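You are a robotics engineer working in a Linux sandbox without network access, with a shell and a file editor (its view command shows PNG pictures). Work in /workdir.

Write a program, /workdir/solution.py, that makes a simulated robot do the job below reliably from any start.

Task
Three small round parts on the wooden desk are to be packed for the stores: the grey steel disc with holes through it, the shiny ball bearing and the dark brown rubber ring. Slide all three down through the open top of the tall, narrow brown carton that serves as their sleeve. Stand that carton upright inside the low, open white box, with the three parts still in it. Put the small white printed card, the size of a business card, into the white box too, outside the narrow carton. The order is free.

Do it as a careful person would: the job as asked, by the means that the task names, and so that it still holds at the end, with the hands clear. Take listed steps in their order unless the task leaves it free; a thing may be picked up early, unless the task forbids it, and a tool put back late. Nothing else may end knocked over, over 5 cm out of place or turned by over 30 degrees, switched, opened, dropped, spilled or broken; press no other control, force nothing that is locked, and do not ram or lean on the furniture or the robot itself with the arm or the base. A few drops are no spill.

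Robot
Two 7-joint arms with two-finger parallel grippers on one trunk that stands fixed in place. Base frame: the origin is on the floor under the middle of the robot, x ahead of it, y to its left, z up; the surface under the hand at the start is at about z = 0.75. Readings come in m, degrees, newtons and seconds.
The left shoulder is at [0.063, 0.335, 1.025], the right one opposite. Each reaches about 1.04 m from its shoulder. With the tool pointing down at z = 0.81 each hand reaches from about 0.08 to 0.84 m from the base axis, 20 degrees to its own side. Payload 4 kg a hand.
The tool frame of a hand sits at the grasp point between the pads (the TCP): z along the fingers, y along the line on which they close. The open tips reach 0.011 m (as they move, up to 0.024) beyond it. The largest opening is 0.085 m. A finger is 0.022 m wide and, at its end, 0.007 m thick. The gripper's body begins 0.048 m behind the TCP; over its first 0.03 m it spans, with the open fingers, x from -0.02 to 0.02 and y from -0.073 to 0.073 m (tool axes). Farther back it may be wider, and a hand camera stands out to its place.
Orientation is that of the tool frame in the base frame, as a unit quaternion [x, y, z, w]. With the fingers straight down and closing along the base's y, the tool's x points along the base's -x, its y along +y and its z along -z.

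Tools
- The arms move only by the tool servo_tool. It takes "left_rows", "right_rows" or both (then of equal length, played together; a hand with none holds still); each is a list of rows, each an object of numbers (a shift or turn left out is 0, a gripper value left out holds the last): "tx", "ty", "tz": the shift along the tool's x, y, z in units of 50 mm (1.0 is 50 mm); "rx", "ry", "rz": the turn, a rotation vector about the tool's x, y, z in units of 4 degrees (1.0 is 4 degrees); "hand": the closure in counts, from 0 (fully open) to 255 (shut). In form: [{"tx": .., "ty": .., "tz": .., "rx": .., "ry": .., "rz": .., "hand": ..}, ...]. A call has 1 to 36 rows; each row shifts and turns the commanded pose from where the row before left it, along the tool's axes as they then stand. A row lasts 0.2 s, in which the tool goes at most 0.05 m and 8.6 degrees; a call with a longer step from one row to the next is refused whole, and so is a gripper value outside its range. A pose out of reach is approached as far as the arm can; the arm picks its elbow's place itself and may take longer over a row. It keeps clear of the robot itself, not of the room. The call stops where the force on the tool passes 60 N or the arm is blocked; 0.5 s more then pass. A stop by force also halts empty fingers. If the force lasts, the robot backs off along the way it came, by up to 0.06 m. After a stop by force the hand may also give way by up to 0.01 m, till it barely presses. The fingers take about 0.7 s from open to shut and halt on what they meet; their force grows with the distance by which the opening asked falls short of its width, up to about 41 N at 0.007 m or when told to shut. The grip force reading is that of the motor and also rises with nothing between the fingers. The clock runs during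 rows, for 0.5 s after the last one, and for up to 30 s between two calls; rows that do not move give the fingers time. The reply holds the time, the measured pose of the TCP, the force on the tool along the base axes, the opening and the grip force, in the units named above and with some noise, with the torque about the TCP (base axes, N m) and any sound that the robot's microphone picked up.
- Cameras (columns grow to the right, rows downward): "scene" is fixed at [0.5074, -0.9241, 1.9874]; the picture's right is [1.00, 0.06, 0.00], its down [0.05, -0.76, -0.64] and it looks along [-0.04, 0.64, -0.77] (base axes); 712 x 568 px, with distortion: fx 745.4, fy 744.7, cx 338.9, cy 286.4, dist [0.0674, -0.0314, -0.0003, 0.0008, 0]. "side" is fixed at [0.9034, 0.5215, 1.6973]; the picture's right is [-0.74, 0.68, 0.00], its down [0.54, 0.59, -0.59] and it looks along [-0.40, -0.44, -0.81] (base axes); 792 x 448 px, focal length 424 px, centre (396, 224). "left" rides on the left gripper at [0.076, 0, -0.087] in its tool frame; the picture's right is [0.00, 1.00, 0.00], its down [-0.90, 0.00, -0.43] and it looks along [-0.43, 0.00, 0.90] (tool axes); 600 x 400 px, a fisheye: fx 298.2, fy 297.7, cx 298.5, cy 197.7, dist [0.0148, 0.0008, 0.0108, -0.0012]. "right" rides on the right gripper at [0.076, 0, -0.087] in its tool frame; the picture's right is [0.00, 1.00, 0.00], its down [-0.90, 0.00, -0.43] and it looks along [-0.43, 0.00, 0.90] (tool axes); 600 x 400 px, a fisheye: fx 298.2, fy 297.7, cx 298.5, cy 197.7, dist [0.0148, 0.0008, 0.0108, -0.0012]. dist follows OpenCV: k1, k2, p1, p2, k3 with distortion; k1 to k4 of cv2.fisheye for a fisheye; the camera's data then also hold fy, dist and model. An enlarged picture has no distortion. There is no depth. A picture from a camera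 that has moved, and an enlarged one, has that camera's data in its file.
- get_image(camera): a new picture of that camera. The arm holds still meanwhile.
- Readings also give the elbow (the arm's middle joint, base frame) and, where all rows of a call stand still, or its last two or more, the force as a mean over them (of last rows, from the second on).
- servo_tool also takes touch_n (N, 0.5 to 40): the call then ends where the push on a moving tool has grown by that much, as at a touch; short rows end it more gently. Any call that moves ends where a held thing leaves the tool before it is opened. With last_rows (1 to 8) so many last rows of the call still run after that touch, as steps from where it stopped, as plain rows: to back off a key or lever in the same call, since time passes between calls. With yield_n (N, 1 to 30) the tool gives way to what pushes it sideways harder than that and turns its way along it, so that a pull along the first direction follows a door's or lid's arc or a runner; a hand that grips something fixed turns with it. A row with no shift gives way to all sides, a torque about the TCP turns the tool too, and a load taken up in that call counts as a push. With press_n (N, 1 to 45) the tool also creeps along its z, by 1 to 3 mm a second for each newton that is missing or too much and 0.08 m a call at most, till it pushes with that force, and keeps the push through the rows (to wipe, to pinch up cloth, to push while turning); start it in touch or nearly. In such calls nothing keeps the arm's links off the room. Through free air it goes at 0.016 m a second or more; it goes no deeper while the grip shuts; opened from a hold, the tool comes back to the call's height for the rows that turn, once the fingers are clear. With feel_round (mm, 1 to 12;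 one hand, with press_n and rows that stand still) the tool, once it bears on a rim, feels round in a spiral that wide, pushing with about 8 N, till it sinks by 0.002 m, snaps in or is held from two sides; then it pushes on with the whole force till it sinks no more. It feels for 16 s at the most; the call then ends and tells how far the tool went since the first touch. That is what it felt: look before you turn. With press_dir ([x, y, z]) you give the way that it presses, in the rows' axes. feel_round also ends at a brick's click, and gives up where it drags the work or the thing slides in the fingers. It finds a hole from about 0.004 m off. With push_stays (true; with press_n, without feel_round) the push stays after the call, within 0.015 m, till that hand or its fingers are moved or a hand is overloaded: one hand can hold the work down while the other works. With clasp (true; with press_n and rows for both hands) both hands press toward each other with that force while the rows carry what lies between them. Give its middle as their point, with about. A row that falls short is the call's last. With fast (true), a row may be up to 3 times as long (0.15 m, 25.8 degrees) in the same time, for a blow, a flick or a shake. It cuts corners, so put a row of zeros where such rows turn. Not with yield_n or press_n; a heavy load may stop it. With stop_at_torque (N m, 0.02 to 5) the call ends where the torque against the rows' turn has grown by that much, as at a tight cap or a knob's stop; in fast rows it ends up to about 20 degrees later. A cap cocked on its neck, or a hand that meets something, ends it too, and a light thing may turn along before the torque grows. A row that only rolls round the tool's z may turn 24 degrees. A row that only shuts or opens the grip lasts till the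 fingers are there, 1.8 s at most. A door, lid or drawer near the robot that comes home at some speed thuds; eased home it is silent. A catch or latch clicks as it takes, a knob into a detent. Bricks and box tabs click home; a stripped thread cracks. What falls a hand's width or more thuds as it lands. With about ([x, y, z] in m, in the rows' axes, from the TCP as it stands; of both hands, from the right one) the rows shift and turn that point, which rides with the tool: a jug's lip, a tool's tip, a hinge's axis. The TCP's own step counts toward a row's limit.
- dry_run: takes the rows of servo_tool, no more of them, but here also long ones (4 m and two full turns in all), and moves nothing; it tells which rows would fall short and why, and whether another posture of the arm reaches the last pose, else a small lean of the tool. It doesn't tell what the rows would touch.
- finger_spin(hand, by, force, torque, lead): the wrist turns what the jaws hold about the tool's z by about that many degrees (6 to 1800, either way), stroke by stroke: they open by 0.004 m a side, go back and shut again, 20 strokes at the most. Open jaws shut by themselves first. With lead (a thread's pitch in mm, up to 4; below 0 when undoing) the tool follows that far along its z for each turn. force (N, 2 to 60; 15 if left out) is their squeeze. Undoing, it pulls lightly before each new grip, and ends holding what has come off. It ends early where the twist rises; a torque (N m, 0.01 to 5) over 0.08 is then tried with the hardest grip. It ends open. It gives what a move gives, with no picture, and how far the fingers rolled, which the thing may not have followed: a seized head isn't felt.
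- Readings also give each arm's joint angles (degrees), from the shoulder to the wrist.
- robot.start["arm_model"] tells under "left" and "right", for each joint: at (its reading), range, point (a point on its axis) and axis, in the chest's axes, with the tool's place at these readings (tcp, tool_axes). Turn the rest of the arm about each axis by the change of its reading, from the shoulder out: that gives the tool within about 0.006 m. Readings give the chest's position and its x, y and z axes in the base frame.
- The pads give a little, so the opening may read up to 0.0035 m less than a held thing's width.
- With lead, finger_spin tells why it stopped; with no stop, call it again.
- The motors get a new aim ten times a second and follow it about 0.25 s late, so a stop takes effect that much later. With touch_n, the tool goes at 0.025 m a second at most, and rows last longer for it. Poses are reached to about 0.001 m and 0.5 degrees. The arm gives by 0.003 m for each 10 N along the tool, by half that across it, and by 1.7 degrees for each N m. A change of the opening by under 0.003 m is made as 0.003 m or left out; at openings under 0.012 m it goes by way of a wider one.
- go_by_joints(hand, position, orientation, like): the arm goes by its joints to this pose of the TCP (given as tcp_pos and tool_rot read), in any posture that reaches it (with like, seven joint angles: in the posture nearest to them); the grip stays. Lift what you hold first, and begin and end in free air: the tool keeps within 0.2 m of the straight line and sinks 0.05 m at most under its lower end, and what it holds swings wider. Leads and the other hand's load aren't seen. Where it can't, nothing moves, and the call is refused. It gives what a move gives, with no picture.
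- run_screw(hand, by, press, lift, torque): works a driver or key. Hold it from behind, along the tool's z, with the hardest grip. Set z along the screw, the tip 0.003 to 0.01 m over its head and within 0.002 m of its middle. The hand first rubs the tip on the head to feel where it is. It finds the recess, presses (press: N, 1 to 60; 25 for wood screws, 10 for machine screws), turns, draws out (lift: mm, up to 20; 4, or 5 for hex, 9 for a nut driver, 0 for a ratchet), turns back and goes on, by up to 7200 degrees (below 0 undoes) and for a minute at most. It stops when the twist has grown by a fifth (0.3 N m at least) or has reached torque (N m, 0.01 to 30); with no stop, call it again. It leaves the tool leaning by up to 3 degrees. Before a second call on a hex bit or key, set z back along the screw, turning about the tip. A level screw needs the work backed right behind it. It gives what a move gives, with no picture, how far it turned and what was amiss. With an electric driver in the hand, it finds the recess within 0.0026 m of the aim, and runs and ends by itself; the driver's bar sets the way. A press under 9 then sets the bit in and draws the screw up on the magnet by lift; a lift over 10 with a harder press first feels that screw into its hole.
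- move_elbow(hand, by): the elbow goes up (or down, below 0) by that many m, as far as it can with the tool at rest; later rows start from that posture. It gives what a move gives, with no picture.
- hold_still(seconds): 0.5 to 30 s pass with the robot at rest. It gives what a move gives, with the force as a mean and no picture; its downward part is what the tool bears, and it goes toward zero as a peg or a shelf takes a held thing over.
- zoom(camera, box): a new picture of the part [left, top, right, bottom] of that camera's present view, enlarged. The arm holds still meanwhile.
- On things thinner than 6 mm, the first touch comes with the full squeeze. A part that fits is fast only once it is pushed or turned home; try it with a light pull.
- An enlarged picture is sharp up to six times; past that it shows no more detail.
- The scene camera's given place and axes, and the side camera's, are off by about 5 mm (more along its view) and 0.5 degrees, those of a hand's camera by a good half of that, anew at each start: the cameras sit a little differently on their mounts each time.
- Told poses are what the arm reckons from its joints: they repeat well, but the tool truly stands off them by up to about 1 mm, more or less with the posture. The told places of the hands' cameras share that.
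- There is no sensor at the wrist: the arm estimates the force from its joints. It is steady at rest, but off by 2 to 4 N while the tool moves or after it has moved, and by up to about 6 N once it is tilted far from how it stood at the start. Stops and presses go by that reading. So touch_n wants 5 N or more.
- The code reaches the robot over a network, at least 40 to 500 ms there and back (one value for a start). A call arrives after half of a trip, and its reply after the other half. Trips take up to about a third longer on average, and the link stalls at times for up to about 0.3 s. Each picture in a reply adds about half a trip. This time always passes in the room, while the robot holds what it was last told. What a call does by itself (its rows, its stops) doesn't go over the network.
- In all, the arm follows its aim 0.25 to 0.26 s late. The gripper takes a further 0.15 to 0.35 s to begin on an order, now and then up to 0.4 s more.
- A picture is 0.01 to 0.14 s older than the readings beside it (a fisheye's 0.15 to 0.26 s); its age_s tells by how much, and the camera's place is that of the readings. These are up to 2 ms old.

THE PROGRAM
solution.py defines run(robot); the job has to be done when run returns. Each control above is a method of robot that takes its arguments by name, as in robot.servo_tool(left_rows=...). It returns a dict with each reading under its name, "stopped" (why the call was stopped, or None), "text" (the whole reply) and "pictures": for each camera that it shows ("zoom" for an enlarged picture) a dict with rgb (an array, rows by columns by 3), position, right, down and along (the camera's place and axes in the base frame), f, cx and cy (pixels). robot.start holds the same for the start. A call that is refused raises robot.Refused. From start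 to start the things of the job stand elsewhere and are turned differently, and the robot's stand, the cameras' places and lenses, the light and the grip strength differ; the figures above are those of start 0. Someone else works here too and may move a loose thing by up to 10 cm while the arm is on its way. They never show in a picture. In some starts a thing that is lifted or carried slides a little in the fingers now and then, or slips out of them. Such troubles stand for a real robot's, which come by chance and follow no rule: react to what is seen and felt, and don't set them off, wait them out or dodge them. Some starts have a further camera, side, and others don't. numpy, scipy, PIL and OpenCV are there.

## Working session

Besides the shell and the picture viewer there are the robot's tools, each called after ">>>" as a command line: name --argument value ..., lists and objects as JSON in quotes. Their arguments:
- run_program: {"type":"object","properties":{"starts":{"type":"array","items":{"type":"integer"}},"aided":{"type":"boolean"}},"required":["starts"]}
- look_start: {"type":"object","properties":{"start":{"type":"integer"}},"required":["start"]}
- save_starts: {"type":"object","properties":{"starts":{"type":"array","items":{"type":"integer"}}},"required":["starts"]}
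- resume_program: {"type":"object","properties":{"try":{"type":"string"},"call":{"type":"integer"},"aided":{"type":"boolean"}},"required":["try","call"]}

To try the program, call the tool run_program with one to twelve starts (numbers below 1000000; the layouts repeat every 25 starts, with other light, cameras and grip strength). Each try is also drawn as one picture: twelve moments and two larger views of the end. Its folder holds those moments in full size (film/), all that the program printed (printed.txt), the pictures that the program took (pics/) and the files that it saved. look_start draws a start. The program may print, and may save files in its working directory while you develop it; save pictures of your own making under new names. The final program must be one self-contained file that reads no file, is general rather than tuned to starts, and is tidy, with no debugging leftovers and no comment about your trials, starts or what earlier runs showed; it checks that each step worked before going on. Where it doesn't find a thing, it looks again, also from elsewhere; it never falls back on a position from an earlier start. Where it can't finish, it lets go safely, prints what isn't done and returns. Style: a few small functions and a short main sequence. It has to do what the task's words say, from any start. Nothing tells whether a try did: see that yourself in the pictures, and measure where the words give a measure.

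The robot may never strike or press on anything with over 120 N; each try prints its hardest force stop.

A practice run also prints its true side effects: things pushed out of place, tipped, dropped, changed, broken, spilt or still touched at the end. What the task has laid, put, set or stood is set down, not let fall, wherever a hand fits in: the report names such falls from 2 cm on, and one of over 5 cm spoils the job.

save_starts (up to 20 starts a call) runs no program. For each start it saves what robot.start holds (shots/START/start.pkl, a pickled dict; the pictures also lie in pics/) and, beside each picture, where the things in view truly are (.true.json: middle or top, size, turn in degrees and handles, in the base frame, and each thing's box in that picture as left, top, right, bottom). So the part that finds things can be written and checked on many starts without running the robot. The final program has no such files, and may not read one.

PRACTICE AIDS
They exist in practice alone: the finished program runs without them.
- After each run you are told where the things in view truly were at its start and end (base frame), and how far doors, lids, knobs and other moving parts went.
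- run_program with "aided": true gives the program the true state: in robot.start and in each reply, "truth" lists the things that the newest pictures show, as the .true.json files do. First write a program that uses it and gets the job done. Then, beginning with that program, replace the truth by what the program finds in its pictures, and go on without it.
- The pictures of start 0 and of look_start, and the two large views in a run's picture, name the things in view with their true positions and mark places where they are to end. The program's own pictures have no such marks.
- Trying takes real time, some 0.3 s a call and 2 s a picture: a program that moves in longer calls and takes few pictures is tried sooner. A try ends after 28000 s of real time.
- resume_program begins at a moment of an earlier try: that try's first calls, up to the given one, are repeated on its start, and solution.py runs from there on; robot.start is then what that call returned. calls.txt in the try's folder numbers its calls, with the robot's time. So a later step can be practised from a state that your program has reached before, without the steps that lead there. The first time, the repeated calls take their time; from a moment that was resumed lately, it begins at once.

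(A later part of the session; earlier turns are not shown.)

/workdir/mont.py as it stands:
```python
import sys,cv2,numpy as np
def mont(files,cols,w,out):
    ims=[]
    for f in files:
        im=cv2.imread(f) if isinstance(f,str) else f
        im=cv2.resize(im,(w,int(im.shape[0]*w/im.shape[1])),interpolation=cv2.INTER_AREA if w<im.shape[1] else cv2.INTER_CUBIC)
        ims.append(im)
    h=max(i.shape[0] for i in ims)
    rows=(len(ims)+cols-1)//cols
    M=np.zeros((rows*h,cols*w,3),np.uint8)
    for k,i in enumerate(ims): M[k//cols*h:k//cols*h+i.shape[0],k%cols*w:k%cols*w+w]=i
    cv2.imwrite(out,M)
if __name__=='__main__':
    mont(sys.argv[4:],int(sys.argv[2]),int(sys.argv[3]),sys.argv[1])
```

View /workdir/v/a.jpg

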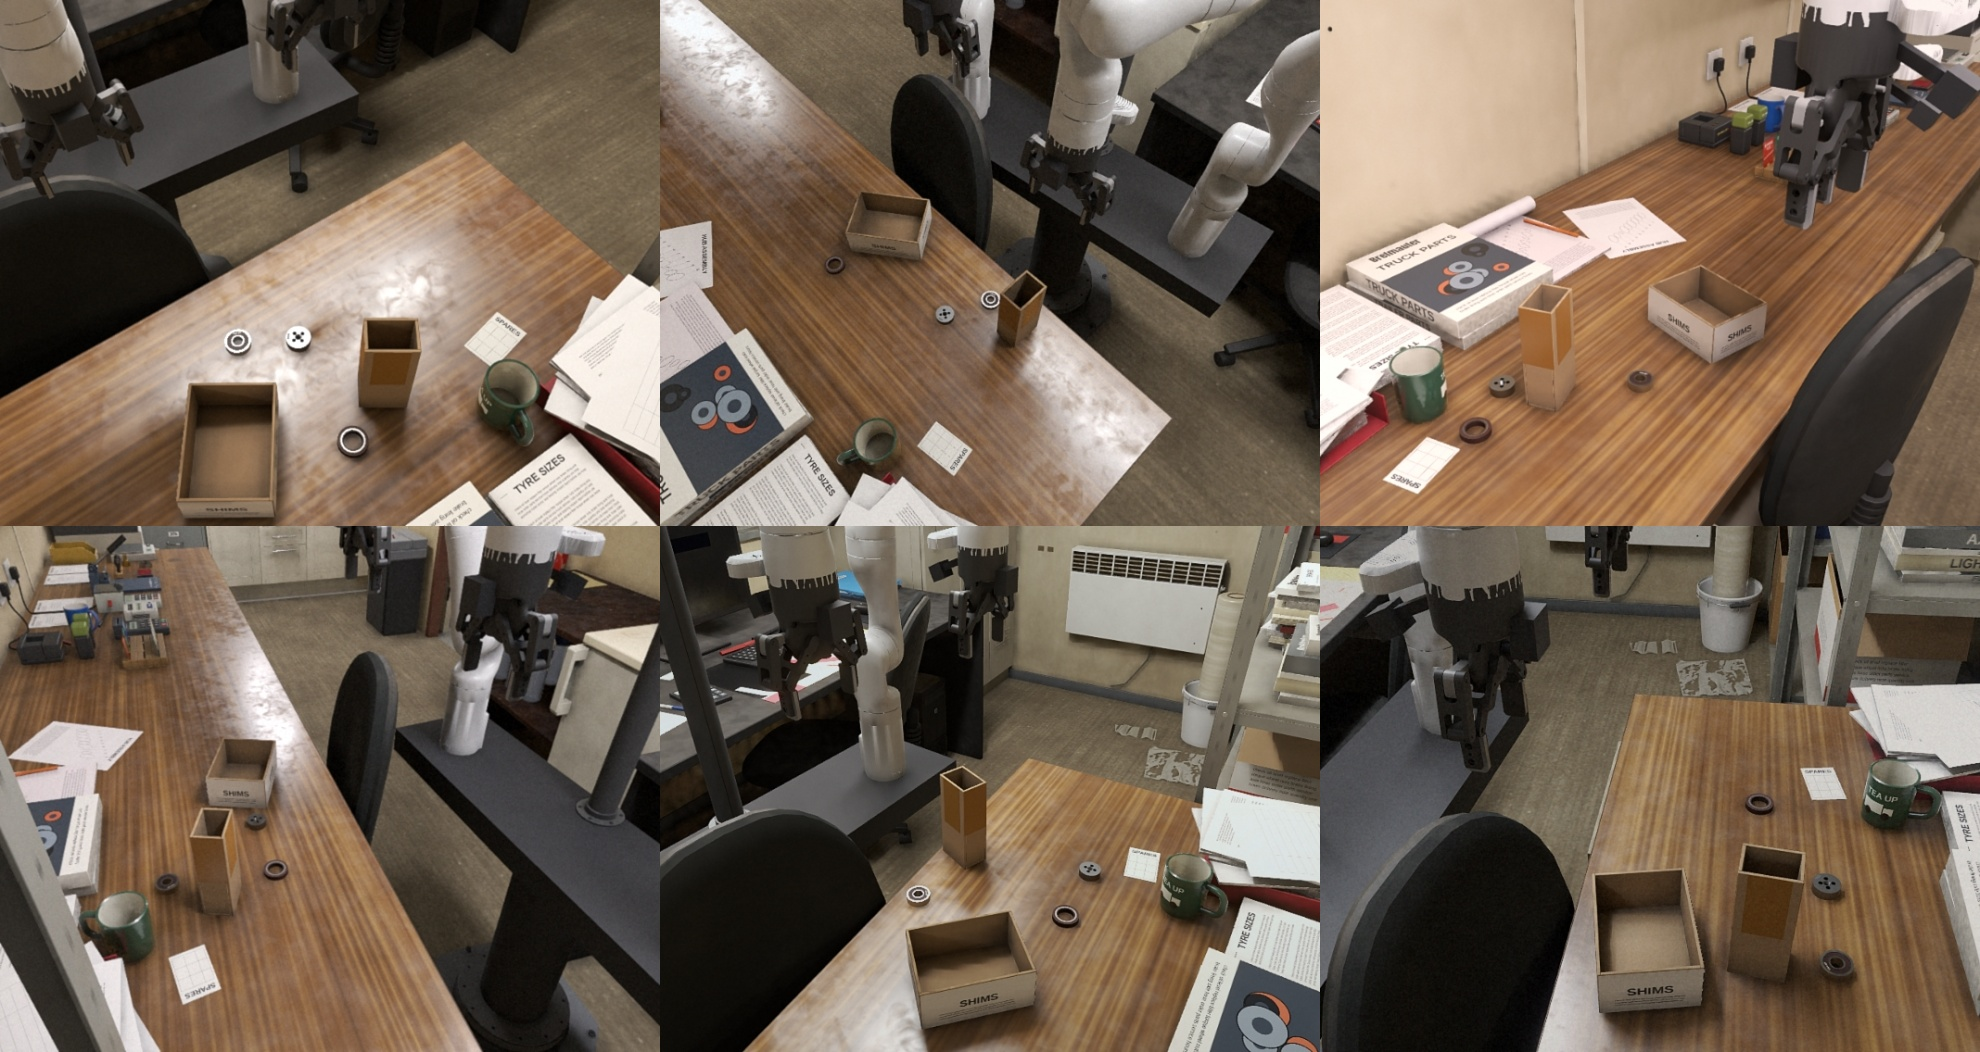

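View /workdir/v/b.jpg

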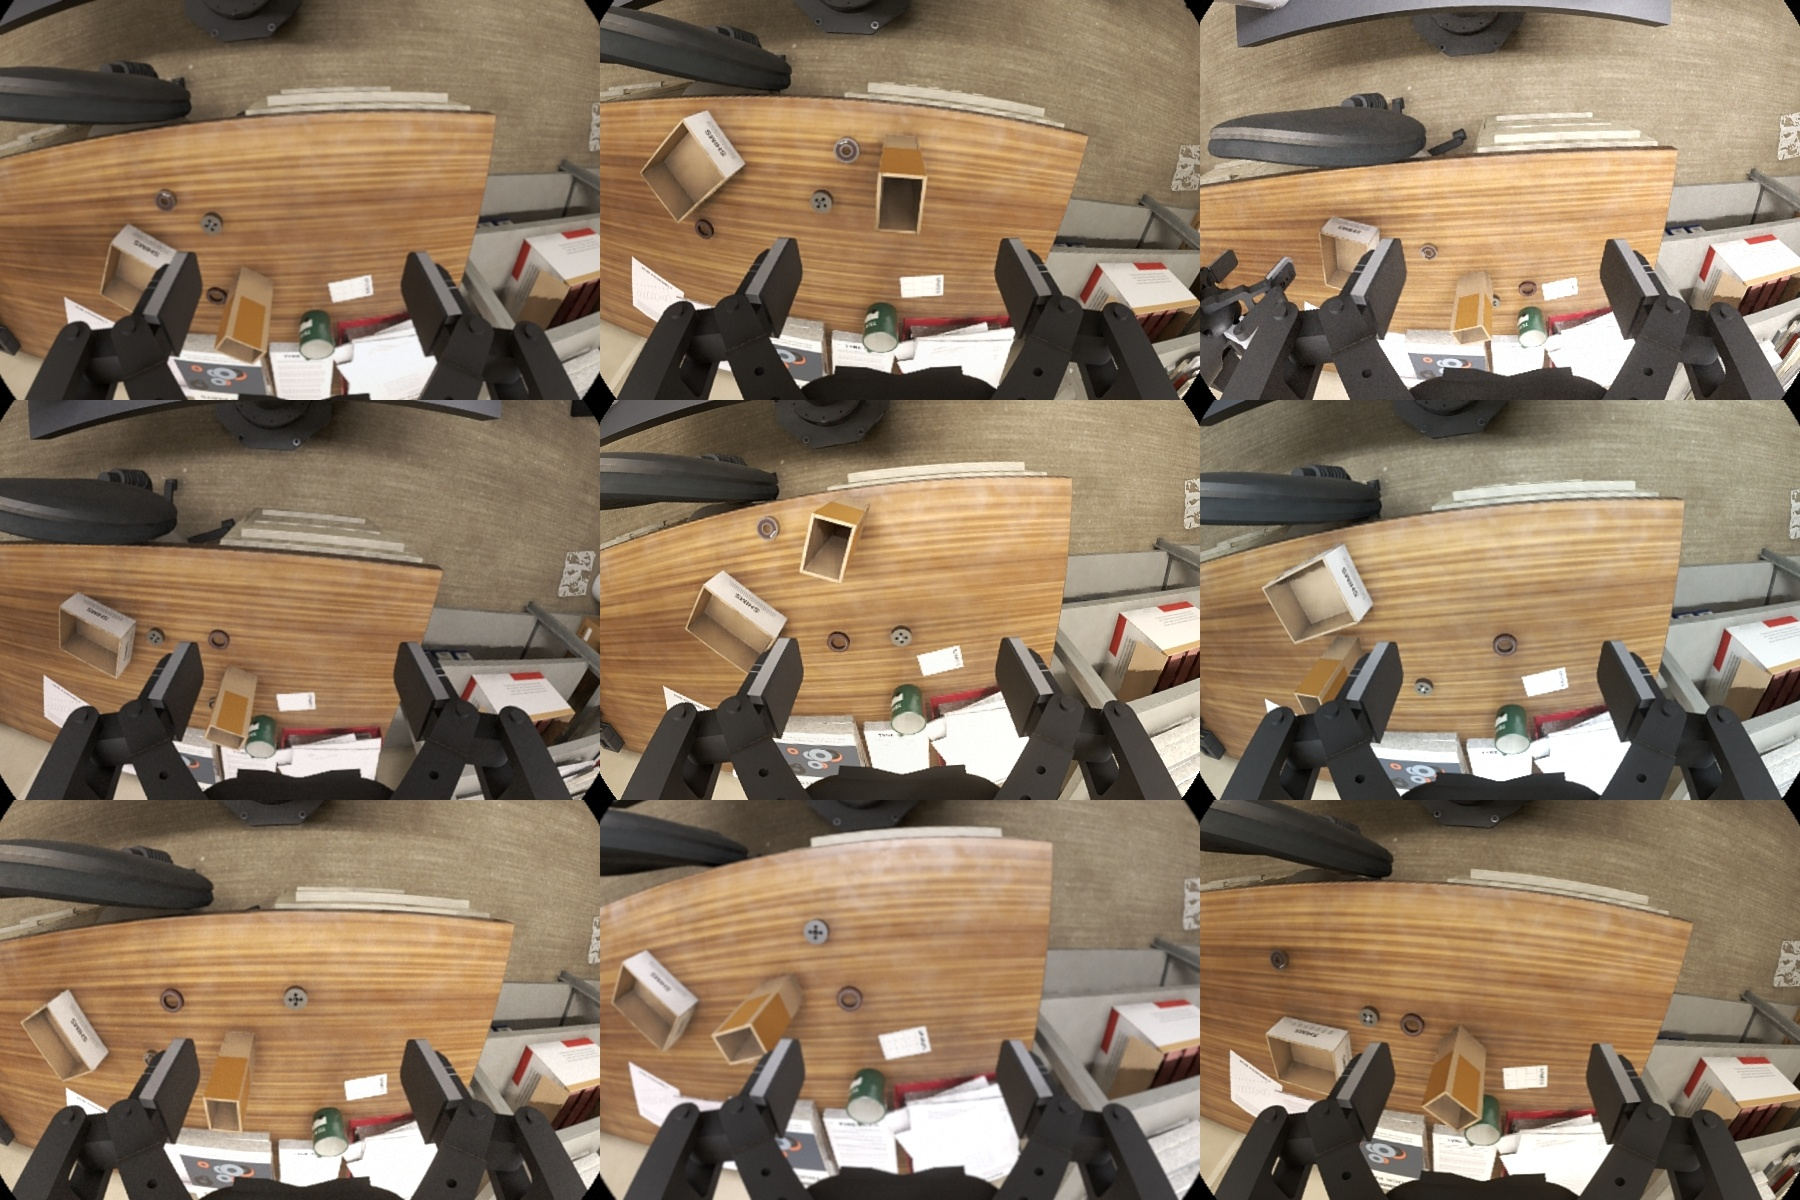

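```bash
cd /workdir; cat > cam.py <<'E'
import numpy as np, cv2, pickle, json
def project(pic,P):
    d=np.asarray(P,float)-pic['position']
    x,y,z=d@np.asarray(pic['right']),d@np.asarray(pic['down']),d@np.asarray(pic['along'])
    m=pic.get('model'); k=pic.get('dist')
    if m=='fisheye':
        r=np.hypot(x,y)+1e-12; t=np.arctan2(r,z); t2=t*t
        s=t*(1+t2*(k[0]+t2*(k[1]+t2*(k[2]+t2*k[3]))))/r
        a,b=x*s,y*s
    else:
        z=np.maximum(z,1e-3); a,b=x/z,y/z
        if m=='radial':
            r2=np.minimum(a*a+b*b,1.5); s=1+r2*(k[0]+r2*(k[1]+r2*k[4]))
            a,b=a*s+2*k[2]*a*b+k[3]*(r2+2*a*a), b*s+k[2]*(r2+2*b*b)+2*k[3]*a*b
    return np.stack([pic['cx']+pic['f']*a,pic['cy']+pic.get('fy',pic['f'])*b],-1)
def rays(pic,uv):
    uv=np.asarray(uv,float).reshape(-1,1,2)
    K=np.array([[pic['f'],0,pic['cx']],[0,pic.get('fy',pic['f']),pic['cy']],[0,0,1]])
    if pic.get('model')=='fisheye': n=cv2.fisheye.undistortPoints(uv,K,np.asarray(pic['dist'],float))
    else: n=cv2.undistortPoints(uv,K,np.asarray(pic.get('dist',np.zeros(5)),float))
    n=n.reshape(-1,2)
    d=n[:,:1]*np.asarray(pic['right'])+n[:,1:]*np.asarray(pic['down'])+np.asarray(pic['along'])
    return d/np.linalg.norm(d,axis=1,keepdims=True)
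def onplane(pic,uv,z):
    d=rays(pic,uv); return np.asarray(pic['position'])+d*((z-pic['position'][2])/d[:,2:])
def tri(obs):
    A=np.zeros((3,3));b=np.zeros(3)
    for pic,uv in obs:
        d=rays(pic,uv)[0]; M=np.eye(3)-np.outer(d,d); A+=M; b+=M@np.asarray(pic['position'])
    return np.linalg.solve(A,b)
def ortho(pic,z=0.75,x=(0.1,1.1),y=(-0.7,0.8),res=0.002):
    X,Y=np.meshgrid(np.arange(x[0],x[1],res),np.arange(y[0],y[1],res),indexing='ij')
    uv=project(pic,np.stack([X,Y,np.full_like(X,z)],-1)).astype(np.float32)
    return cv2.remap(pic['rgb'],uv[...,0],uv[...,1],cv2.INTER_LINEAR)
def start(s): return pickle.load(open(f'/workdir/shots/{s}/start.pkl','rb'))
def load(f):
    p=json.load(open(f[:-4]+'.json'))
    for k in ('position','right','down','along','dist'):
        if k in p: p[k]=np.array(p[k],float)
    p['rgb']=cv2.imread(f)[...,::-1].copy(); return p
E
python3 -c "
from cam import *; from mont import mont
ims=[]
for s in (0,5):
    d=start(s)
    for c in ('scene','side','left'):
        o=ortho(d['pictures'][c])[...,::-1].copy()
        for x in np.arange(0.1,1.1,0.1): cv2.line(o,(0,int((x-0.1)/0.002+.5)),(749,int((x-0.1)/0.002+.5)),(255,255,0),1); cv2.putText(o,'%.1f'%x,(0,int((x-0.1)/0.002)),0,0.45,(0,255,255))
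        for y in np.arange(-0.7,0.8,0.1): cv2.line(o,(int((y+0.7)/0.002+.5),0),(int((y+0.7)/0.002+.5),499),(255,255,0),1); cv2.putText(o,'%.1f'%y,(int((y+0.7)/0.002),12),0,0.45,(0,255,255))
        ims.append(o)
mont(ims,3,660,'v/a.jpg')
for s in range(40):
    d=start(s); print(s,[(c,p['f'],p['rgb'].shape[:2],p.get('model')) for c,p in d['pictures'].items()],d['pictures']['side']['position'] if 'side' in d['pictures'] else '') if s%5==0 else 0
"
```

```text
0 [('scene', 745.4, (568, 712), 'radial'), ('right', 298.2, (400, 600), 'fisheye'), ('left', 298.2, (400, 600), 'fisheye'), ('side', 423.5, (448, 792), None)] [0.9034 0.5215 1.6973]
5 [('scene', 575.1, (568, 712), 'radial'), ('right', 298.2, (400, 600), 'fisheye'), ('left', 298.2, (400, 600), 'fisheye'), ('side', 544.3, (448, 792), None)] [ 0.9509 -0.7849  1.5005]
10 [('scene', 620.9, (568, 712), 'radial'), ('right', 298.2, (400, 600), 'fisheye'), ('left', 298.2, (400, 600), 'fisheye'), ('side', 386.4, (448, 792), None)] [0.8648 0.4875 1.6643]
15 [('scene', 627.1, (568, 712), 'radial'), ('right', 298.2, (400, 600), 'fisheye'), ('left', 298.2, (400, 600), 'fisheye'), ('side', 507.2, (448, 792), None)] [ 0.7628 -0.7946  1.4918]
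20 [('scene', 700.9, (568, 712), 'radial'), ('right', 298.2, (400, 600), 'fisheye'), ('left', 298.2, (400, 600), 'fisheye'), ('side', 464.7, (448, 792), None)] [0.9355 0.4056 1.5821]
25 [('scene', 552.4, (568, 712), 'radial'), ('right', 298.2, (400, 600), 'fisheye'), ('left', 298.2, (400, 600), 'fisheye'), ('side', 547.0, (448, 792), None)] [0.1641 0.7846 1.5218]
30 [('scene', 528.5, (568, 712), 'radial'), ('right', 298.2, (400, 600), 'fisheye'), ('left', 298.2, (400, 600), 'fisheye'), ('side', 532.6, (448, 792), None)] [ 0.956  -0.8358  1.4227]
35 [('scene', 626.8, (568, 712), 'radial'), ('right', 298.2, (400, 600), 'fisheye'), ('left', 298.2, (400, 600), 'fisheye'), ('side', 467.2, (448, 792), None)] [ 1.0484 -0.5323  1.4922]
```

View /workdir/v/a.jpg

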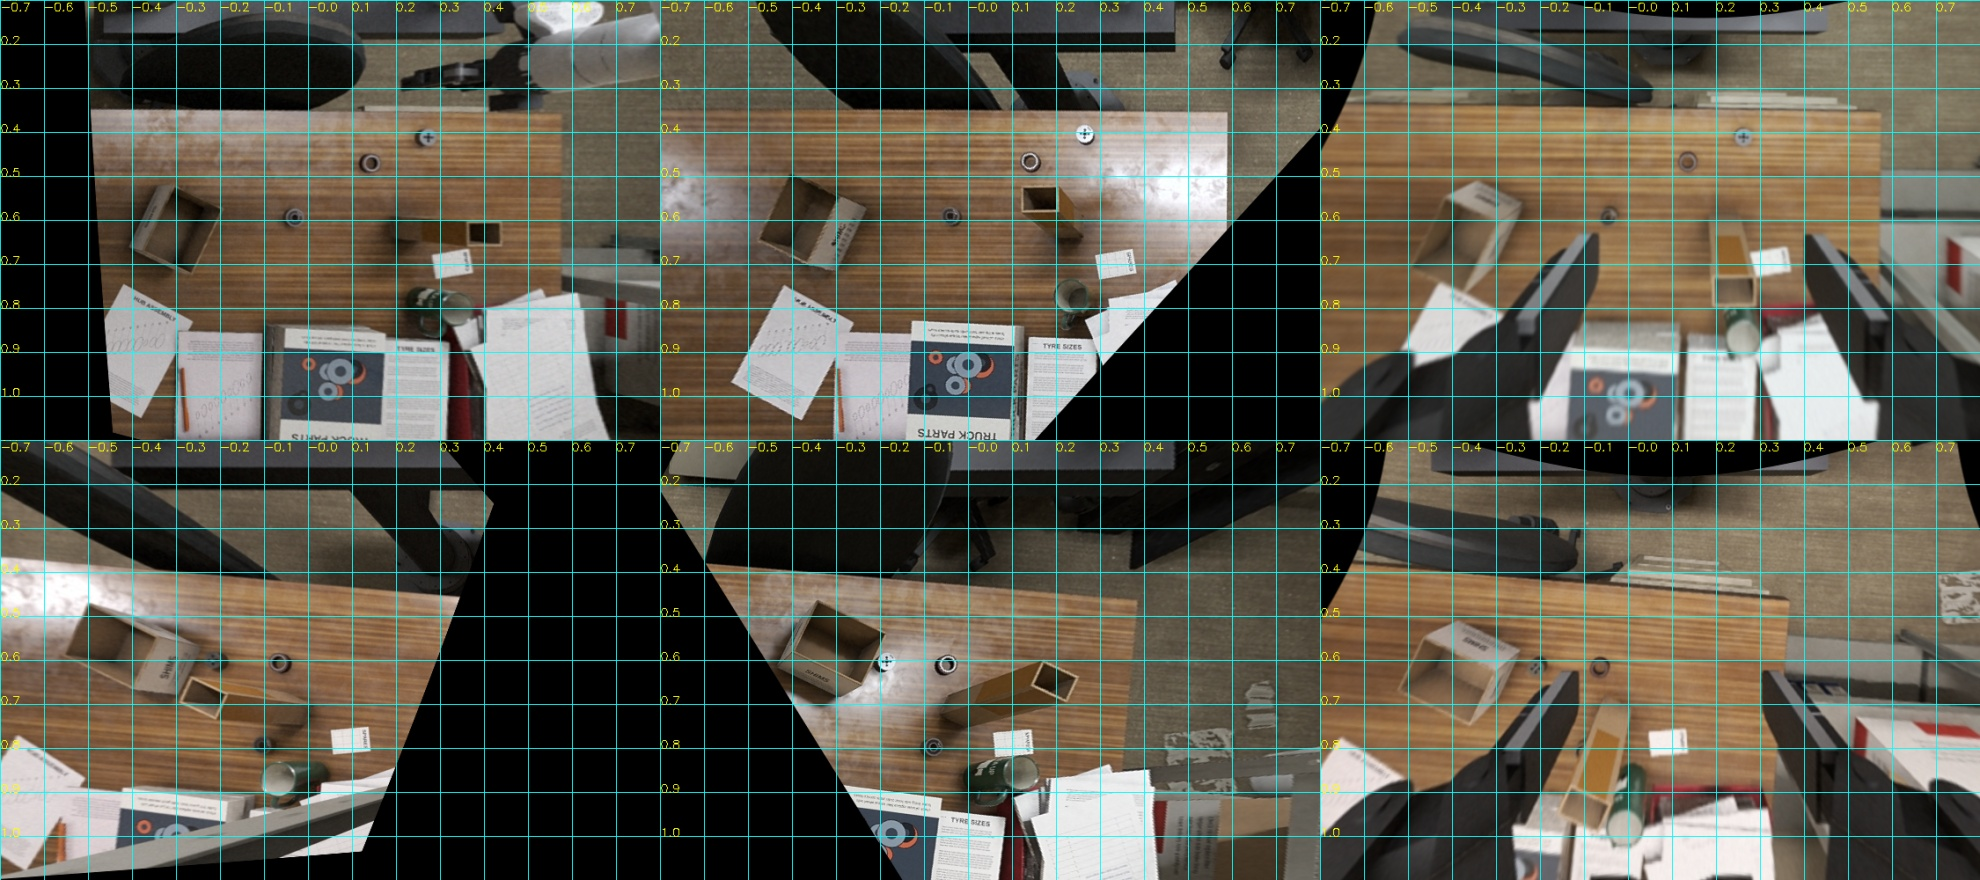

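```bash
cd /workdir; cat > base.py <<'E'
import numpy as np, cv2, time, pickle
from scipy.spatial.transform import Rotation as Rot

def down(yaw, pitch=0.0):
    """tool pointing down, its x (camera side) at heading yaw; pitch>0 swings the fingers toward -x of tool"""
    R0=np.array([[1,0,0],[0,-1,0],[0,0,-1.]])
    return Rot.from_euler('z',yaw,degrees=True).as_matrix()@Rot.from_euler('y',pitch,degrees=True).as_matrix()@R0

class Arm:
    def __init__(s,robot,side,st):
        s.r=robot; s.side=side; s.note(st)
    def note(s,rep):
        s.rep=rep
        s.p=np.array(rep[s.side+'_tcp_pos']); s.R=Rot.from_quat(rep[s.side+'_tool_rot']).as_matrix()
        s.w=rep[s.side+'_width']; s.f=np.array(rep[s.side+'_ft_force']); s.q=np.array(rep[s.side+'_joint angles'])
        return rep
    def rows(s,p,R,step=0.04,turn=8,p0=None,R0=None):
        p0=s.p if p0 is None else p0; R0=s.R if R0 is None else R0
        rv=Rot.from_matrix(R0.T@R).as_rotvec(); d=np.asarray(p)-p0
        n=int(max(1,np.ceil(np.linalg.norm(d)/step),np.ceil(np.degrees(np.linalg.norm(rv))/turn)))
        out=[]
        for i in range(n):
            t=(R0@Rot.from_rotvec(rv*i/n).as_matrix()).T@d/n/0.05; r=np.degrees(rv)/n/4
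            out.append(dict(zip(('tx','ty','tz','rx','ry','rz'),map(float,[*t,*r]))))
        return out
    def play(s,rows,**kw):
        for i in range(0,len(rows),36):
            rep=s.note(s.r.servo_tool(**{s.side+'_rows':rows[i:i+36]},**kw))
            if rep['stopped']: print('STOP',rep['stopped']); break
        return rep
    def go(s,p,R=None,step=0.04,turn=8,**kw):
        R=s.R if R is None else R
        rep=s.play(s.rows(p,R,step,turn),**kw)
        print(s.side,'go t',rep['time'],np.round(p,4),'err mm',np.round((s.p-p)*1000,1),'deg',round(np.degrees(Rot.from_matrix(s.R.T@R).magnitude()),2),'q',s.q,'f',s.f,'w',s.w)
        return rep
    def jump(s,p,R,like=None):
        kw={} if like is None else dict(like=[float(x) for x in like])
        rep=s.note(s.r.go_by_joints(hand=s.side,position=[float(x) for x in p],orientation=Rot.from_matrix(R).as_quat().tolist(),**kw))
        print(s.side,'jump t',rep['time'],rep['stopped'],np.round((s.p-p)*1000,1),'q',s.q)
        return rep
    def hand(s,c):
        rep=s.play([{'hand':c}]); print('hand',c,'w',s.w,'F',rep[s.side+'_finger_force'],'t',rep['time']); return rep
    def look(s): return s.r.get_image(camera=s.side)
def truth(rep): return {t['name']:t for t in rep.get('truth',[]) if 'centre' in t}
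E
cat > e1.py <<'E'
def run(robot):
    L=Arm(robot,'left',robot.start); R=Arm(robot,'right',robot.start)
    print(robot.start.get('truth'))
    rep=L.go([0.45,0.25,1.1]); print(rep['text']); print({k:(v if k not in('pictures','text') else list(v)[:4]) for k,v in rep.items()})
    for c in (50,100,150,200,220,240,255,0): L.hand(c)
    rep=robot.dry_run(left_rows=L.rows([0.5,0.3,1.05],down(0),0.2,45)); print(rep)
    rep=L.jump([0.5,0.3,1.05],down(0)); print(rep['text'])
    rep=L.look(); print(rep['text'],list(rep))
    L.go([0.58,0.223,0.97]); L.look()
    L.go([0.534,0.223,0.96]); L.look()
    rep=robot.zoom(camera='left',box=[200,0,400,150]); print(rep['text'],{k:(v if k!='rgb' else v.shape) for k,v in rep['pictures']['zoom'].items()})
    L.go([0.70,0.36,0.98]); L.look()
    L.go([0.45,0.55,0.98]); L.look()
    L.go([0.40,0.55,0.98],down(-90,30)); L.look()
    L.go([0.40,0.55,0.98],down(-150,30)); L.look()
    L.go([0.35,0.6,0.9],down(0,0)); L.look()
    L.go([0.35,0.6,0.85],down(120,30)); L.look()
    robot.get_image(camera='side'); robot.get_image(camera='scene')
    L.go([0.40,0.4,0.9],down(90,0))
    L.go([0.407,0.264,0.83],down(90,0)); L.look()
    robot.get_image(camera='side'); robot.get_image(camera='scene')
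    robot.zoom(camera='side',box=[380,100,640,330]);robot.zoom(camera='scene',box=[230,50,430,260])
E
cat base.py e1.py > solution.py
```

```text
(no output)
```

>>> run_program --starts '[0]' --aided true

```text
start 0: the program ran to its end; ended at 49 s after 38 calls; force stops 0; side effects: none; picture: runs/003_start0/film.png
truly, at the start (base frame, m): threading die middle [0.407, 0.264, 0.757], turned -137.0 degrees; narrow carton middle [0.61, 0.223, 0.835], turned -179.0 degrees; ball bearing middle [0.589, -0.038, 0.756], turned -138.0 degrees; oil seal middle [0.465, 0.139, 0.754], turned -143.0 degrees; small white box top [0.611, -0.322, 0.754], turned -116.0 degrees; supplier card middle [0.695, 0.33, 0.75], turned 9.0 degrees; small white box middle [0.611, -0.322, 0.785], turned -116.0 degrees
truly, at the end (base frame, m): threading die middle [0.407, 0.264, 0.757], turned -137.0 degrees; narrow carton middle [0.61, 0.223, 0.835], turned -179.0 degrees; ball bearing middle [0.589, -0.038, 0.756], turned -138.0 degrees; oil seal middle [0.465, 0.139, 0.754], turned -143.0 degrees; small white box top [0.611, -0.322, 0.754], turned -116.0 degrees; supplier card middle [0.695, 0.33, 0.75], turned 9.0 degrees; small white box middle [0.611, -0.322, 0.785], turned -116.0 degrees; far pedestal top drawer middle [0.509, 0.357, 0.578], slid to 0.02 (shut 0.0, open 0.4); small mug middle [0.797, 0.248, 0.793], turned -21.0 degrees
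truly, parts that move: far pedestal top drawer slides from 0 (shut) to 400 (open) mm: 20 at the start, 20 to 20 on the way, 20 at the end
-0.2] q [ 30.6  20.4  38.7  84.6 -12.7  79.5   8.8]
time: 22.1
left_tcp_pos: [0.4996, 0.3003, 1.0498]
left_tool_rot: [1.0, -0.001, 0.001, -0.001]
left_ft_force: [-0.3, -0.8, 1.3]
left_wrist_torque: [0.07, -0.03, 0.0]
left_width: 0.0853
left_finger_force: 0.1
left_joint angles: [30.6, 20.4, 38.7, 84.6, -12.7, 79.5, 8.8]
left_elbow: [0.1928, 0.2591, 1.4181]
right_tcp_pos: [0.3592, -0.1142, 1.1717]
right_tool_rot: [0.0, 1.0, 0.001, 0.001]
right_ft_force: [0.0, -1.2, 0.4]
right_wrist_torque: [0.28, -0.01, 0.02]
right_width: 0.0853
right_finger_force: 0.0
right_joint angles: [34.1, 7.7, -1.9, 75.1, 0.3, 97.0, 144.0]
right_elbow: [0.1098, -0.3029, 1.442]
chest position: [0.0, -0.0001, 1.0249]
chest axes: [[1.0, 0.0, 0.0], [0.0, 1.0, 0.0], [0.0, 0.0, 1.0]]
taken ['stopped', 'text', 'taken', 'truth', 'pictures']
left go t 23.6 [0.58  0.223 0.97 ] err mm [ 0.4 -0.3 -0.6] deg 0.26 q [ 30.5  35.9  34.1  75.2 -19.8  74.9   3.7] f [-0.2 -0.6  1. ] w 0.0853
left go t 24.6 [0.534 0.223 0.96 ] err mm [-0.3  0.3  0.4] deg 0.51 q [ 35.3  30.4  35.9  86.9 -18.5  68.5   3.8] f [ 0.3 -0.5  0. ] w 0.0853
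2.46 times; it has an f, cx and cy of its own {'position': array([0.6089, 0.2225, 1.0458]), 'right': array([-2.e-03, -1.e+00, -2.e-04]), 'down': array([-0.9041,  0.0017,  0.4273]), 'along': array([-0.4273,  0.0011, -0.9041]), 'f': 733.9, 'cx': 294.9, 'cy': 656.6, 'age_s': 0.182, 'rgb': (600, 600, 3)}
left go t 26.8 [0.7  0.36 0.98] err mm [ 0.5  0.1 -1.1] deg 0.36 q [  6.9  52.2  31.5  40.2 -24.4  91.9  13. ] f [ 0.  -1.8  0.8] w 0.0853
left go t 29.1 [0.45 0.55 0.98] err mm [-1.3 -1.6 -0.3] deg 0.38 q [ -3.6  24.3  37.9  92.8 -16.   68.2  45.1] f [ 1.1 -0.5  1.1] w 0.0853
left go t 32.2 [0.4  0.55 0.98] err mm [0.7 0.  0.2] deg 0.36 q [ 11.8  13.5  27.7 114.   30.2  50.1  86.2] f [ 1.5 -0.4  2.1] w 0.0853
left go t 35.8 [0.4  0.55 0.98] err mm [-0.3 -0.2  0.3] deg 0.16 q [ 48.8  -5.4  81.4 129.7   9.2  21.4 176.2] f [2.  0.4 1.7] w 0.0853
left go t 40.3 [0.35 0.6  0.9 ] err mm [-0.4  0.7 -0.1] deg 0.6 q [  5.5  40.5  77.  110.7 -44.1  65.8  88.7] f [ 1.8 -1.9  1.3] w 0.0853
left go t 44.2 [0.35 0.6  0.85] err mm [-0.3 -0.4 -0.3] deg 0.6 q [-21.4  58.3  72.5 104.  -63.2  97.9  -4.9] f [0.6 1.7 0.4] w 0.0853
left go t 46.5 [0.4 0.4 0.9] err mm [ 0.  -0.7  0.6] deg 0.41 q [ 44.2  53.1  99.1 119.1 -53.5  79.2 -15.2] f [-1.3 -1.2  0.4] w 0.0853
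left go t 48.0 [0.407 0.264 0.83 ] err mm [1.  0.2 0. ] deg 0.23 q [ 61.9  63.8  93.8 123.  -65.7  79.  -30.6] f [ 0.8 -1.4  0.9] w 0.0853
```

```bash
cd /workdir; ls runs runs/003_start0 runs/003_start0/pics; head -c 7000 runs/003_start0/printed.txt | tail -c 5600
```

```text
runs:
003_start0

runs/003_start0:
calls.txt
film
film.png
pics
printed.txt
solution.py

runs/003_start0/pics:
000_left.json
000_left.png
000_right.json
000_right.png
000_scene.json
000_scene.png
000_side.json
000_side.png
015_left.json
015_left.png
017_left.json
017_left.png
019_left.json
019_left.png
020_zoom.json
020_zoom.png
022_left.json
022_left.png
025_left.json
025_left.png
027_left.json
027_left.png
030_left.json
030_left.png
032_left.json
032_left.png
035_left.json
035_left.png
036_side.json
036_side.png
037_scene.json
037_scene.png
040_left.json
040_left.png
041_side.json
041_side.png
042_scene.json
042_scene.png
043_zoom.json
043_zoom.png
044_zoom.json
044_zoom.png
_pos: [0.3593, -0.1142, 1.1717]
right_tool_rot: [0.0, 1.0, 0.001, 0.001]
right_ft_force: [-0.6, 0.7, 0.1]
right_wrist_torque: [-0.05, -0.13, -0.03]
right_width: 0.0853
right_finger_force: 0.1
right_joint angles: [34.1, 7.7, -1.9, 75.1, 0.3, 97.0, 144.1]
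right_elbow: [0.1098, -0.3029, 1.442]
left joints allow a turn about the tool's z of: [10.0, -360.0]
chest position: [0.0, -0.0001, 1.0249]
chest axes: [[1.0, 0.0, 0.0], [0.0, 1.0, 0.0], [0.0, 0.0, 1.0]]
{'stopped': None, 'text': ['t', 'i', 'm', 'e'], 'time': 2.4, 'left_tcp_pos': [0.4498, 0.2496, 1.1], 'left_tool_rot': [0.002, 1.0, 0.0, 0.0], 'left_ft_force': [-0.5, -1.8, -0.2], 'left_wrist_torque': [0.2, -0.06, 0.01], 'left_width': 0.0853, 'left_finger_force': 0.1, 'left_joint angles': [16.1, 11.5, 5.9, 83.5, -1.2, 85.0, 169.9], 'left_elbow': [0.1429, 0.312, 1.4371], 'right_tcp_pos': [0.3593, -0.1142, 1.1717], 'right_tool_rot': [0.0, 1.0, 0.001, 0.001], 'right_ft_force': [-0.6, 0.7, 0.1], 'right_wrist_torque': [-0.05, -0.13, -0.03], 'right_width': 0.0853, 'right_finger_force': 0.1, 'right_joint angles': [34.1, 7.7, -1.9, 75.1, 0.3, 97.0, 144.1], 'right_elbow': [0.1098, -0.3029, 1.442], "left joints allow a turn about the tool's z of": [10.0, -360.0], 'chest position': [0.0, -0.0001, 1.0249], 'chest axes': [[1.0, 0.0, 0.0], [0.0, 1.0, 0.0], [0.0, 0.0, 1.0]], 'truth': [{'name': 'threading die', 'centre': [0.407, 0.264, 0.757], 'size': [0.038, 0.038, 0.014], 'yaw': -137.0, 'tilt': 0, 'foot_top_z': [0.75, 0.764]}, {'name': 'narrow carton', 'centre': [0.61, 0.223, 0.835], 'size': [0.05, 0.07, 0.17], 'yaw': -179.0, 'tilt': 0, 'foot_top_z': [0.75, 0.92]}, {'name': 'ball bearing', 'centre': [0.589, -0.038, 0.756], 'size': [0.04, 0.04, 0.012], 'yaw': -138.0, 'tilt': 0, 'foot_top_z': [0.75, 0.762]}, {'name': 'oil seal', 'centre': [0.465, 0.139, 0.754], 'size': [0.044, 0.044, 0.009], 'yaw': -143.0, 'tilt': 0, 'foot_top_z': [0.75, 0.759]}, {'name': 'small white box', 'top': [0.611, -0.322, 0.754], 'size': [0.108, 0.148], 'yaw': -116.0}, {'name': 'supplier card', 'centre': [0.695, 0.33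, 0.75], 'size': [0.055, 0.085, 0.001], 'yaw': 9.0, 'tilt': 0, 'foot_top_z': [0.75, 0.751]}, {'name': 'small white box', 'centre': [0.611, -0.322, 0.785], 'size': [0.12, 0.16, 0.07], 'yaw': -116.0, 'tilt': 0, 'foot_top_z': [0.75, 0.82]}], 'pictures': []}
hand 50 w 0.0684 F 0.0 t 4.3
hand 100 w 0.0524 F 0.0 t 5.6
hand 150 w 0.0352 F 0.2 t 6.8
hand 200 w 0.0184 F 0.0 t 8.0
hand 220 w 0.0112 F 0.1 t 9.2
hand 240 w 0.0048 F 0.1 t 10.2
hand 255 w 0.0 F 33.2 t 11.4
hand 0 w 0.0853 F 0.1 t 13.1
{'stopped': None, 'text': 'left hand would fall short: row 2, 3, 4 (row 2: joint 6, 7 at its end (1 is at the shoulder); short by 0.013 m and 27.0 degrees; another posture of the arm reaches the last pose)', 'left hand would fall short': 'row 2, 3, 4 (row 2: joint 6, 7 at its end (1 is at the shoulder); short by 0.013 m and 27.0 degrees; another posture of the arm reaches the last pose)', 'truth': [{'name': 'threading die', 'centre': [0.407, 0.264, 0.757], 'size': [0.038, 0.038, 0.014], 'yaw': -137.0, 'tilt': 0, 'foot_top_z': [0.75, 0.764]}, {'name': 'narrow carton', 'centre': [0.61, 0.223, 0.835], 'size': [0.05, 0.07, 0.17], 'yaw': -179.0, 'tilt': 0, 'foot_top_z': [0.75, 0.92]}, {'name': 'ball bearing', 'centre': [0.589, -0.038, 0.756], 'size': [0.04, 0.04, 0.012], 'yaw': -138.0, 'tilt': 0, 'foot_top_z': [0.75, 0.762]}, {'name': 'oil seal', 'centre': [0.465, 0.139, 0.754], 'size': [0.044, 0.044, 0.009], 'yaw': -143.0, 'tilt': 0, 'foot_top_z': [0.75, 0.759]}, {'name': 'small white box', 'top': [0.611, -0.322, 0.754], 'size': [0.108, 0.148], 'yaw': -116.0}, {'name': 'supplier card', 'centre': [0.695, 0.33, 0.75], 'size': [0.055, 0.085, 0.001], 'yaw': 9.0, 'tilt': 0, 'foot_top_z': [0.75, 0.751]}, {'name': 'small white box', 'centre': [0.611, -0.322, 0.785], 'size': [0.12, 0.16, 0.07], 'yaw':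 -116.0, 'tilt': 0, 'foot_top_z': [0.75, 0.82]}], 'pictures': {}}
left jump t 22.1 None [-0.4  0.3 -0.2] q [ 30.6  20.4  38.7  84.6 -12.7  79.5   8.8]
time: 22.1
left_tcp_pos: [0.4996, 0.3003, 1.0498]
left_tool_rot: [1.0, -0.001, 0.001, -0.001]
left_ft_force: [-0.3, -0.8, 1.3]
left_wrist_torque: [0.07, -0.03, 0.0]
left_width: 0.0853
left_finger_force: 0.1
left_joint angles: [30.6, 20.4, 38.7, 84.6, -12.7, 79.5, 8.8]
left_elbow: [0.1928, 0.2591, 1.4181]
right_tcp_pos: [0.3592, -0.1142, 1.1717]
right_tool_rot: [0.0, 1.0, 0.001, 0.001]
right_ft_force: [0.0, -1.2, 0.4]
right_wrist_torque: [0.28, -0.01, 0.02]
right_width: 0.0853
right_finger_force: 0.0
right_joint angles: [34.1, 7.7, -1.9, 75.1, 0.3, 97.0, 144.0]
right_elbow: [0.1098, -0.3029, 1.442]
chest position: [0.0, -0.0001, 1.0249]
chest axes: [[1.0, 0.0, 0.0], [0.0, 1.0, 0.0], [0.0, 0.0, 1.0]]
taken ['stopped', 'text', 'taken', 'truth', 'pictures']
left go t 23.6 [0.58  0.223 0.97 ] err mm [ 0.4 -0.3 -0.6] deg 0.26 q [ 30.5  35.9  34.1  75.2 -19.8  74.9   3.7] f [-0.2 -0.6  1. ] w 0.0853
left go t 24.6 [0.534 0.223 0.96 ] err mm [-0.3  0.3  0.4] deg 0.51 q [ 35.3  30.4  35.9  86.9 -18.5  68.5   3.8] f [ 0.3 -0.5  0. ] w 0.0853
2.46 times; it has an f, cx and cy of its own {'position': array([0.6089, 0.2225, 1.0458]), 'right': array([-2.e-03, -1.e+00, -2.e-04]), 'down': array([-0.9041,  0.0017,  0.4273]), 'along': array([-0.4273,  0.0011, -0.9041]), 'f': 733.9, 'cx': 294.9, 'cy': 656.6, 'age_s': 0.182, 'rgb': (600, 600, 3)}
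left go t 26.8 [0.7  0.36 0.98] err mm [ 0.5  0.1 -1.1] deg 0.36 q [  6.9  52.2  31.5  40.2 -24.4  91.9  13. ] f [ 0.  -1.8  0.8] w 0.0853
left go t 29.1 [0.45 0.55 0.98] err mm [-1.3 -1.6 -0.3] deg 0.38 q [ -3.6  24.3  37.9  92.8 -16.   
```

View /workdir/runs/003_start0/film.png

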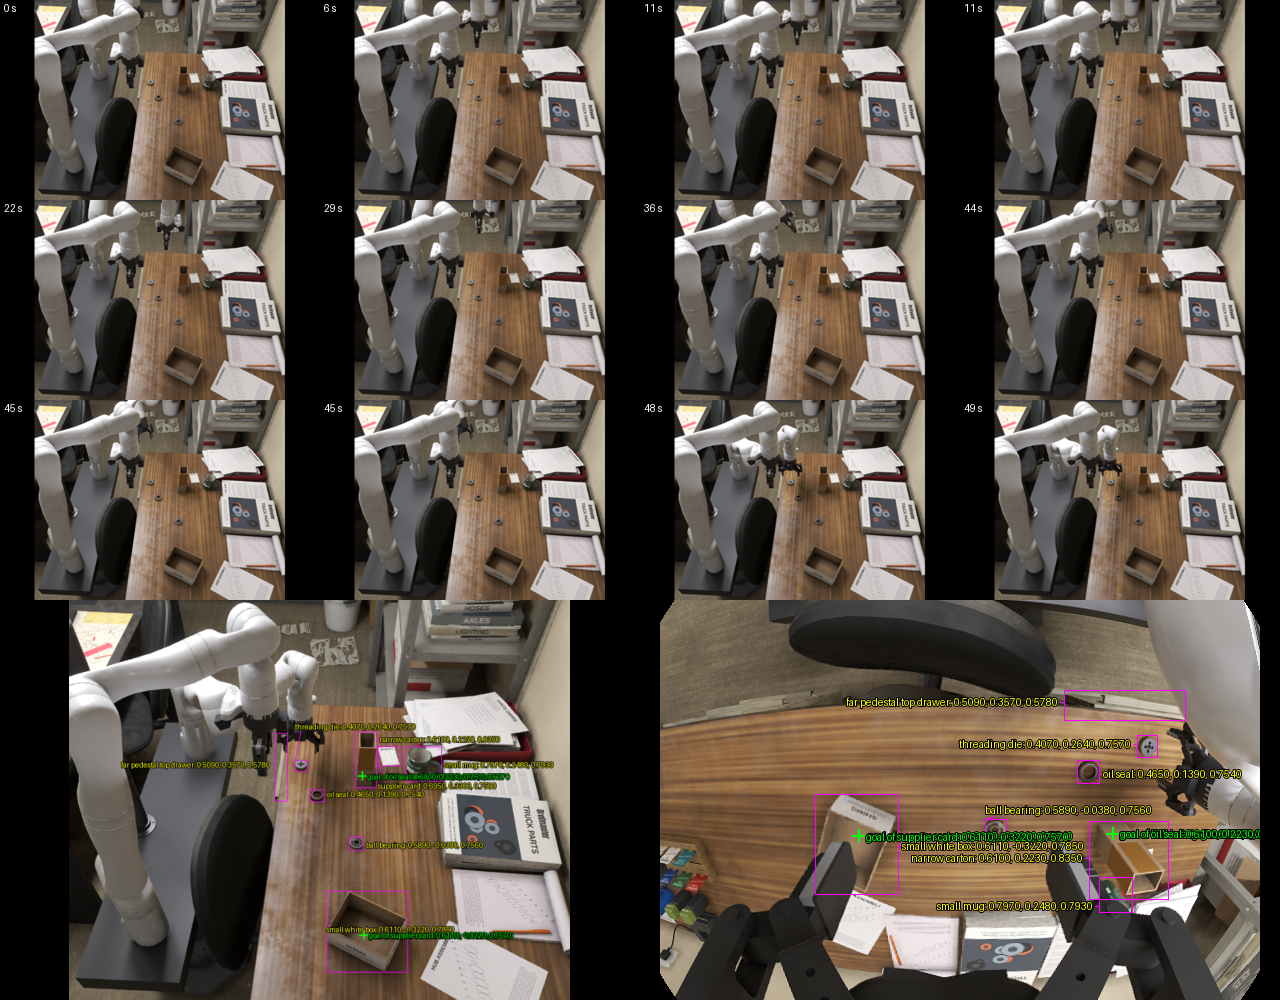

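```bash
cd /workdir; P=runs/003_start0/pics; python3 mont.py v/a.jpg 3 600 $P/0{17,19,22,25,27,30,32,35,40}_left.png; python3 mont.py v/b.jpg 3 600 $P/0{20,43,44}_zoom.png
```

```text
(no output)
```

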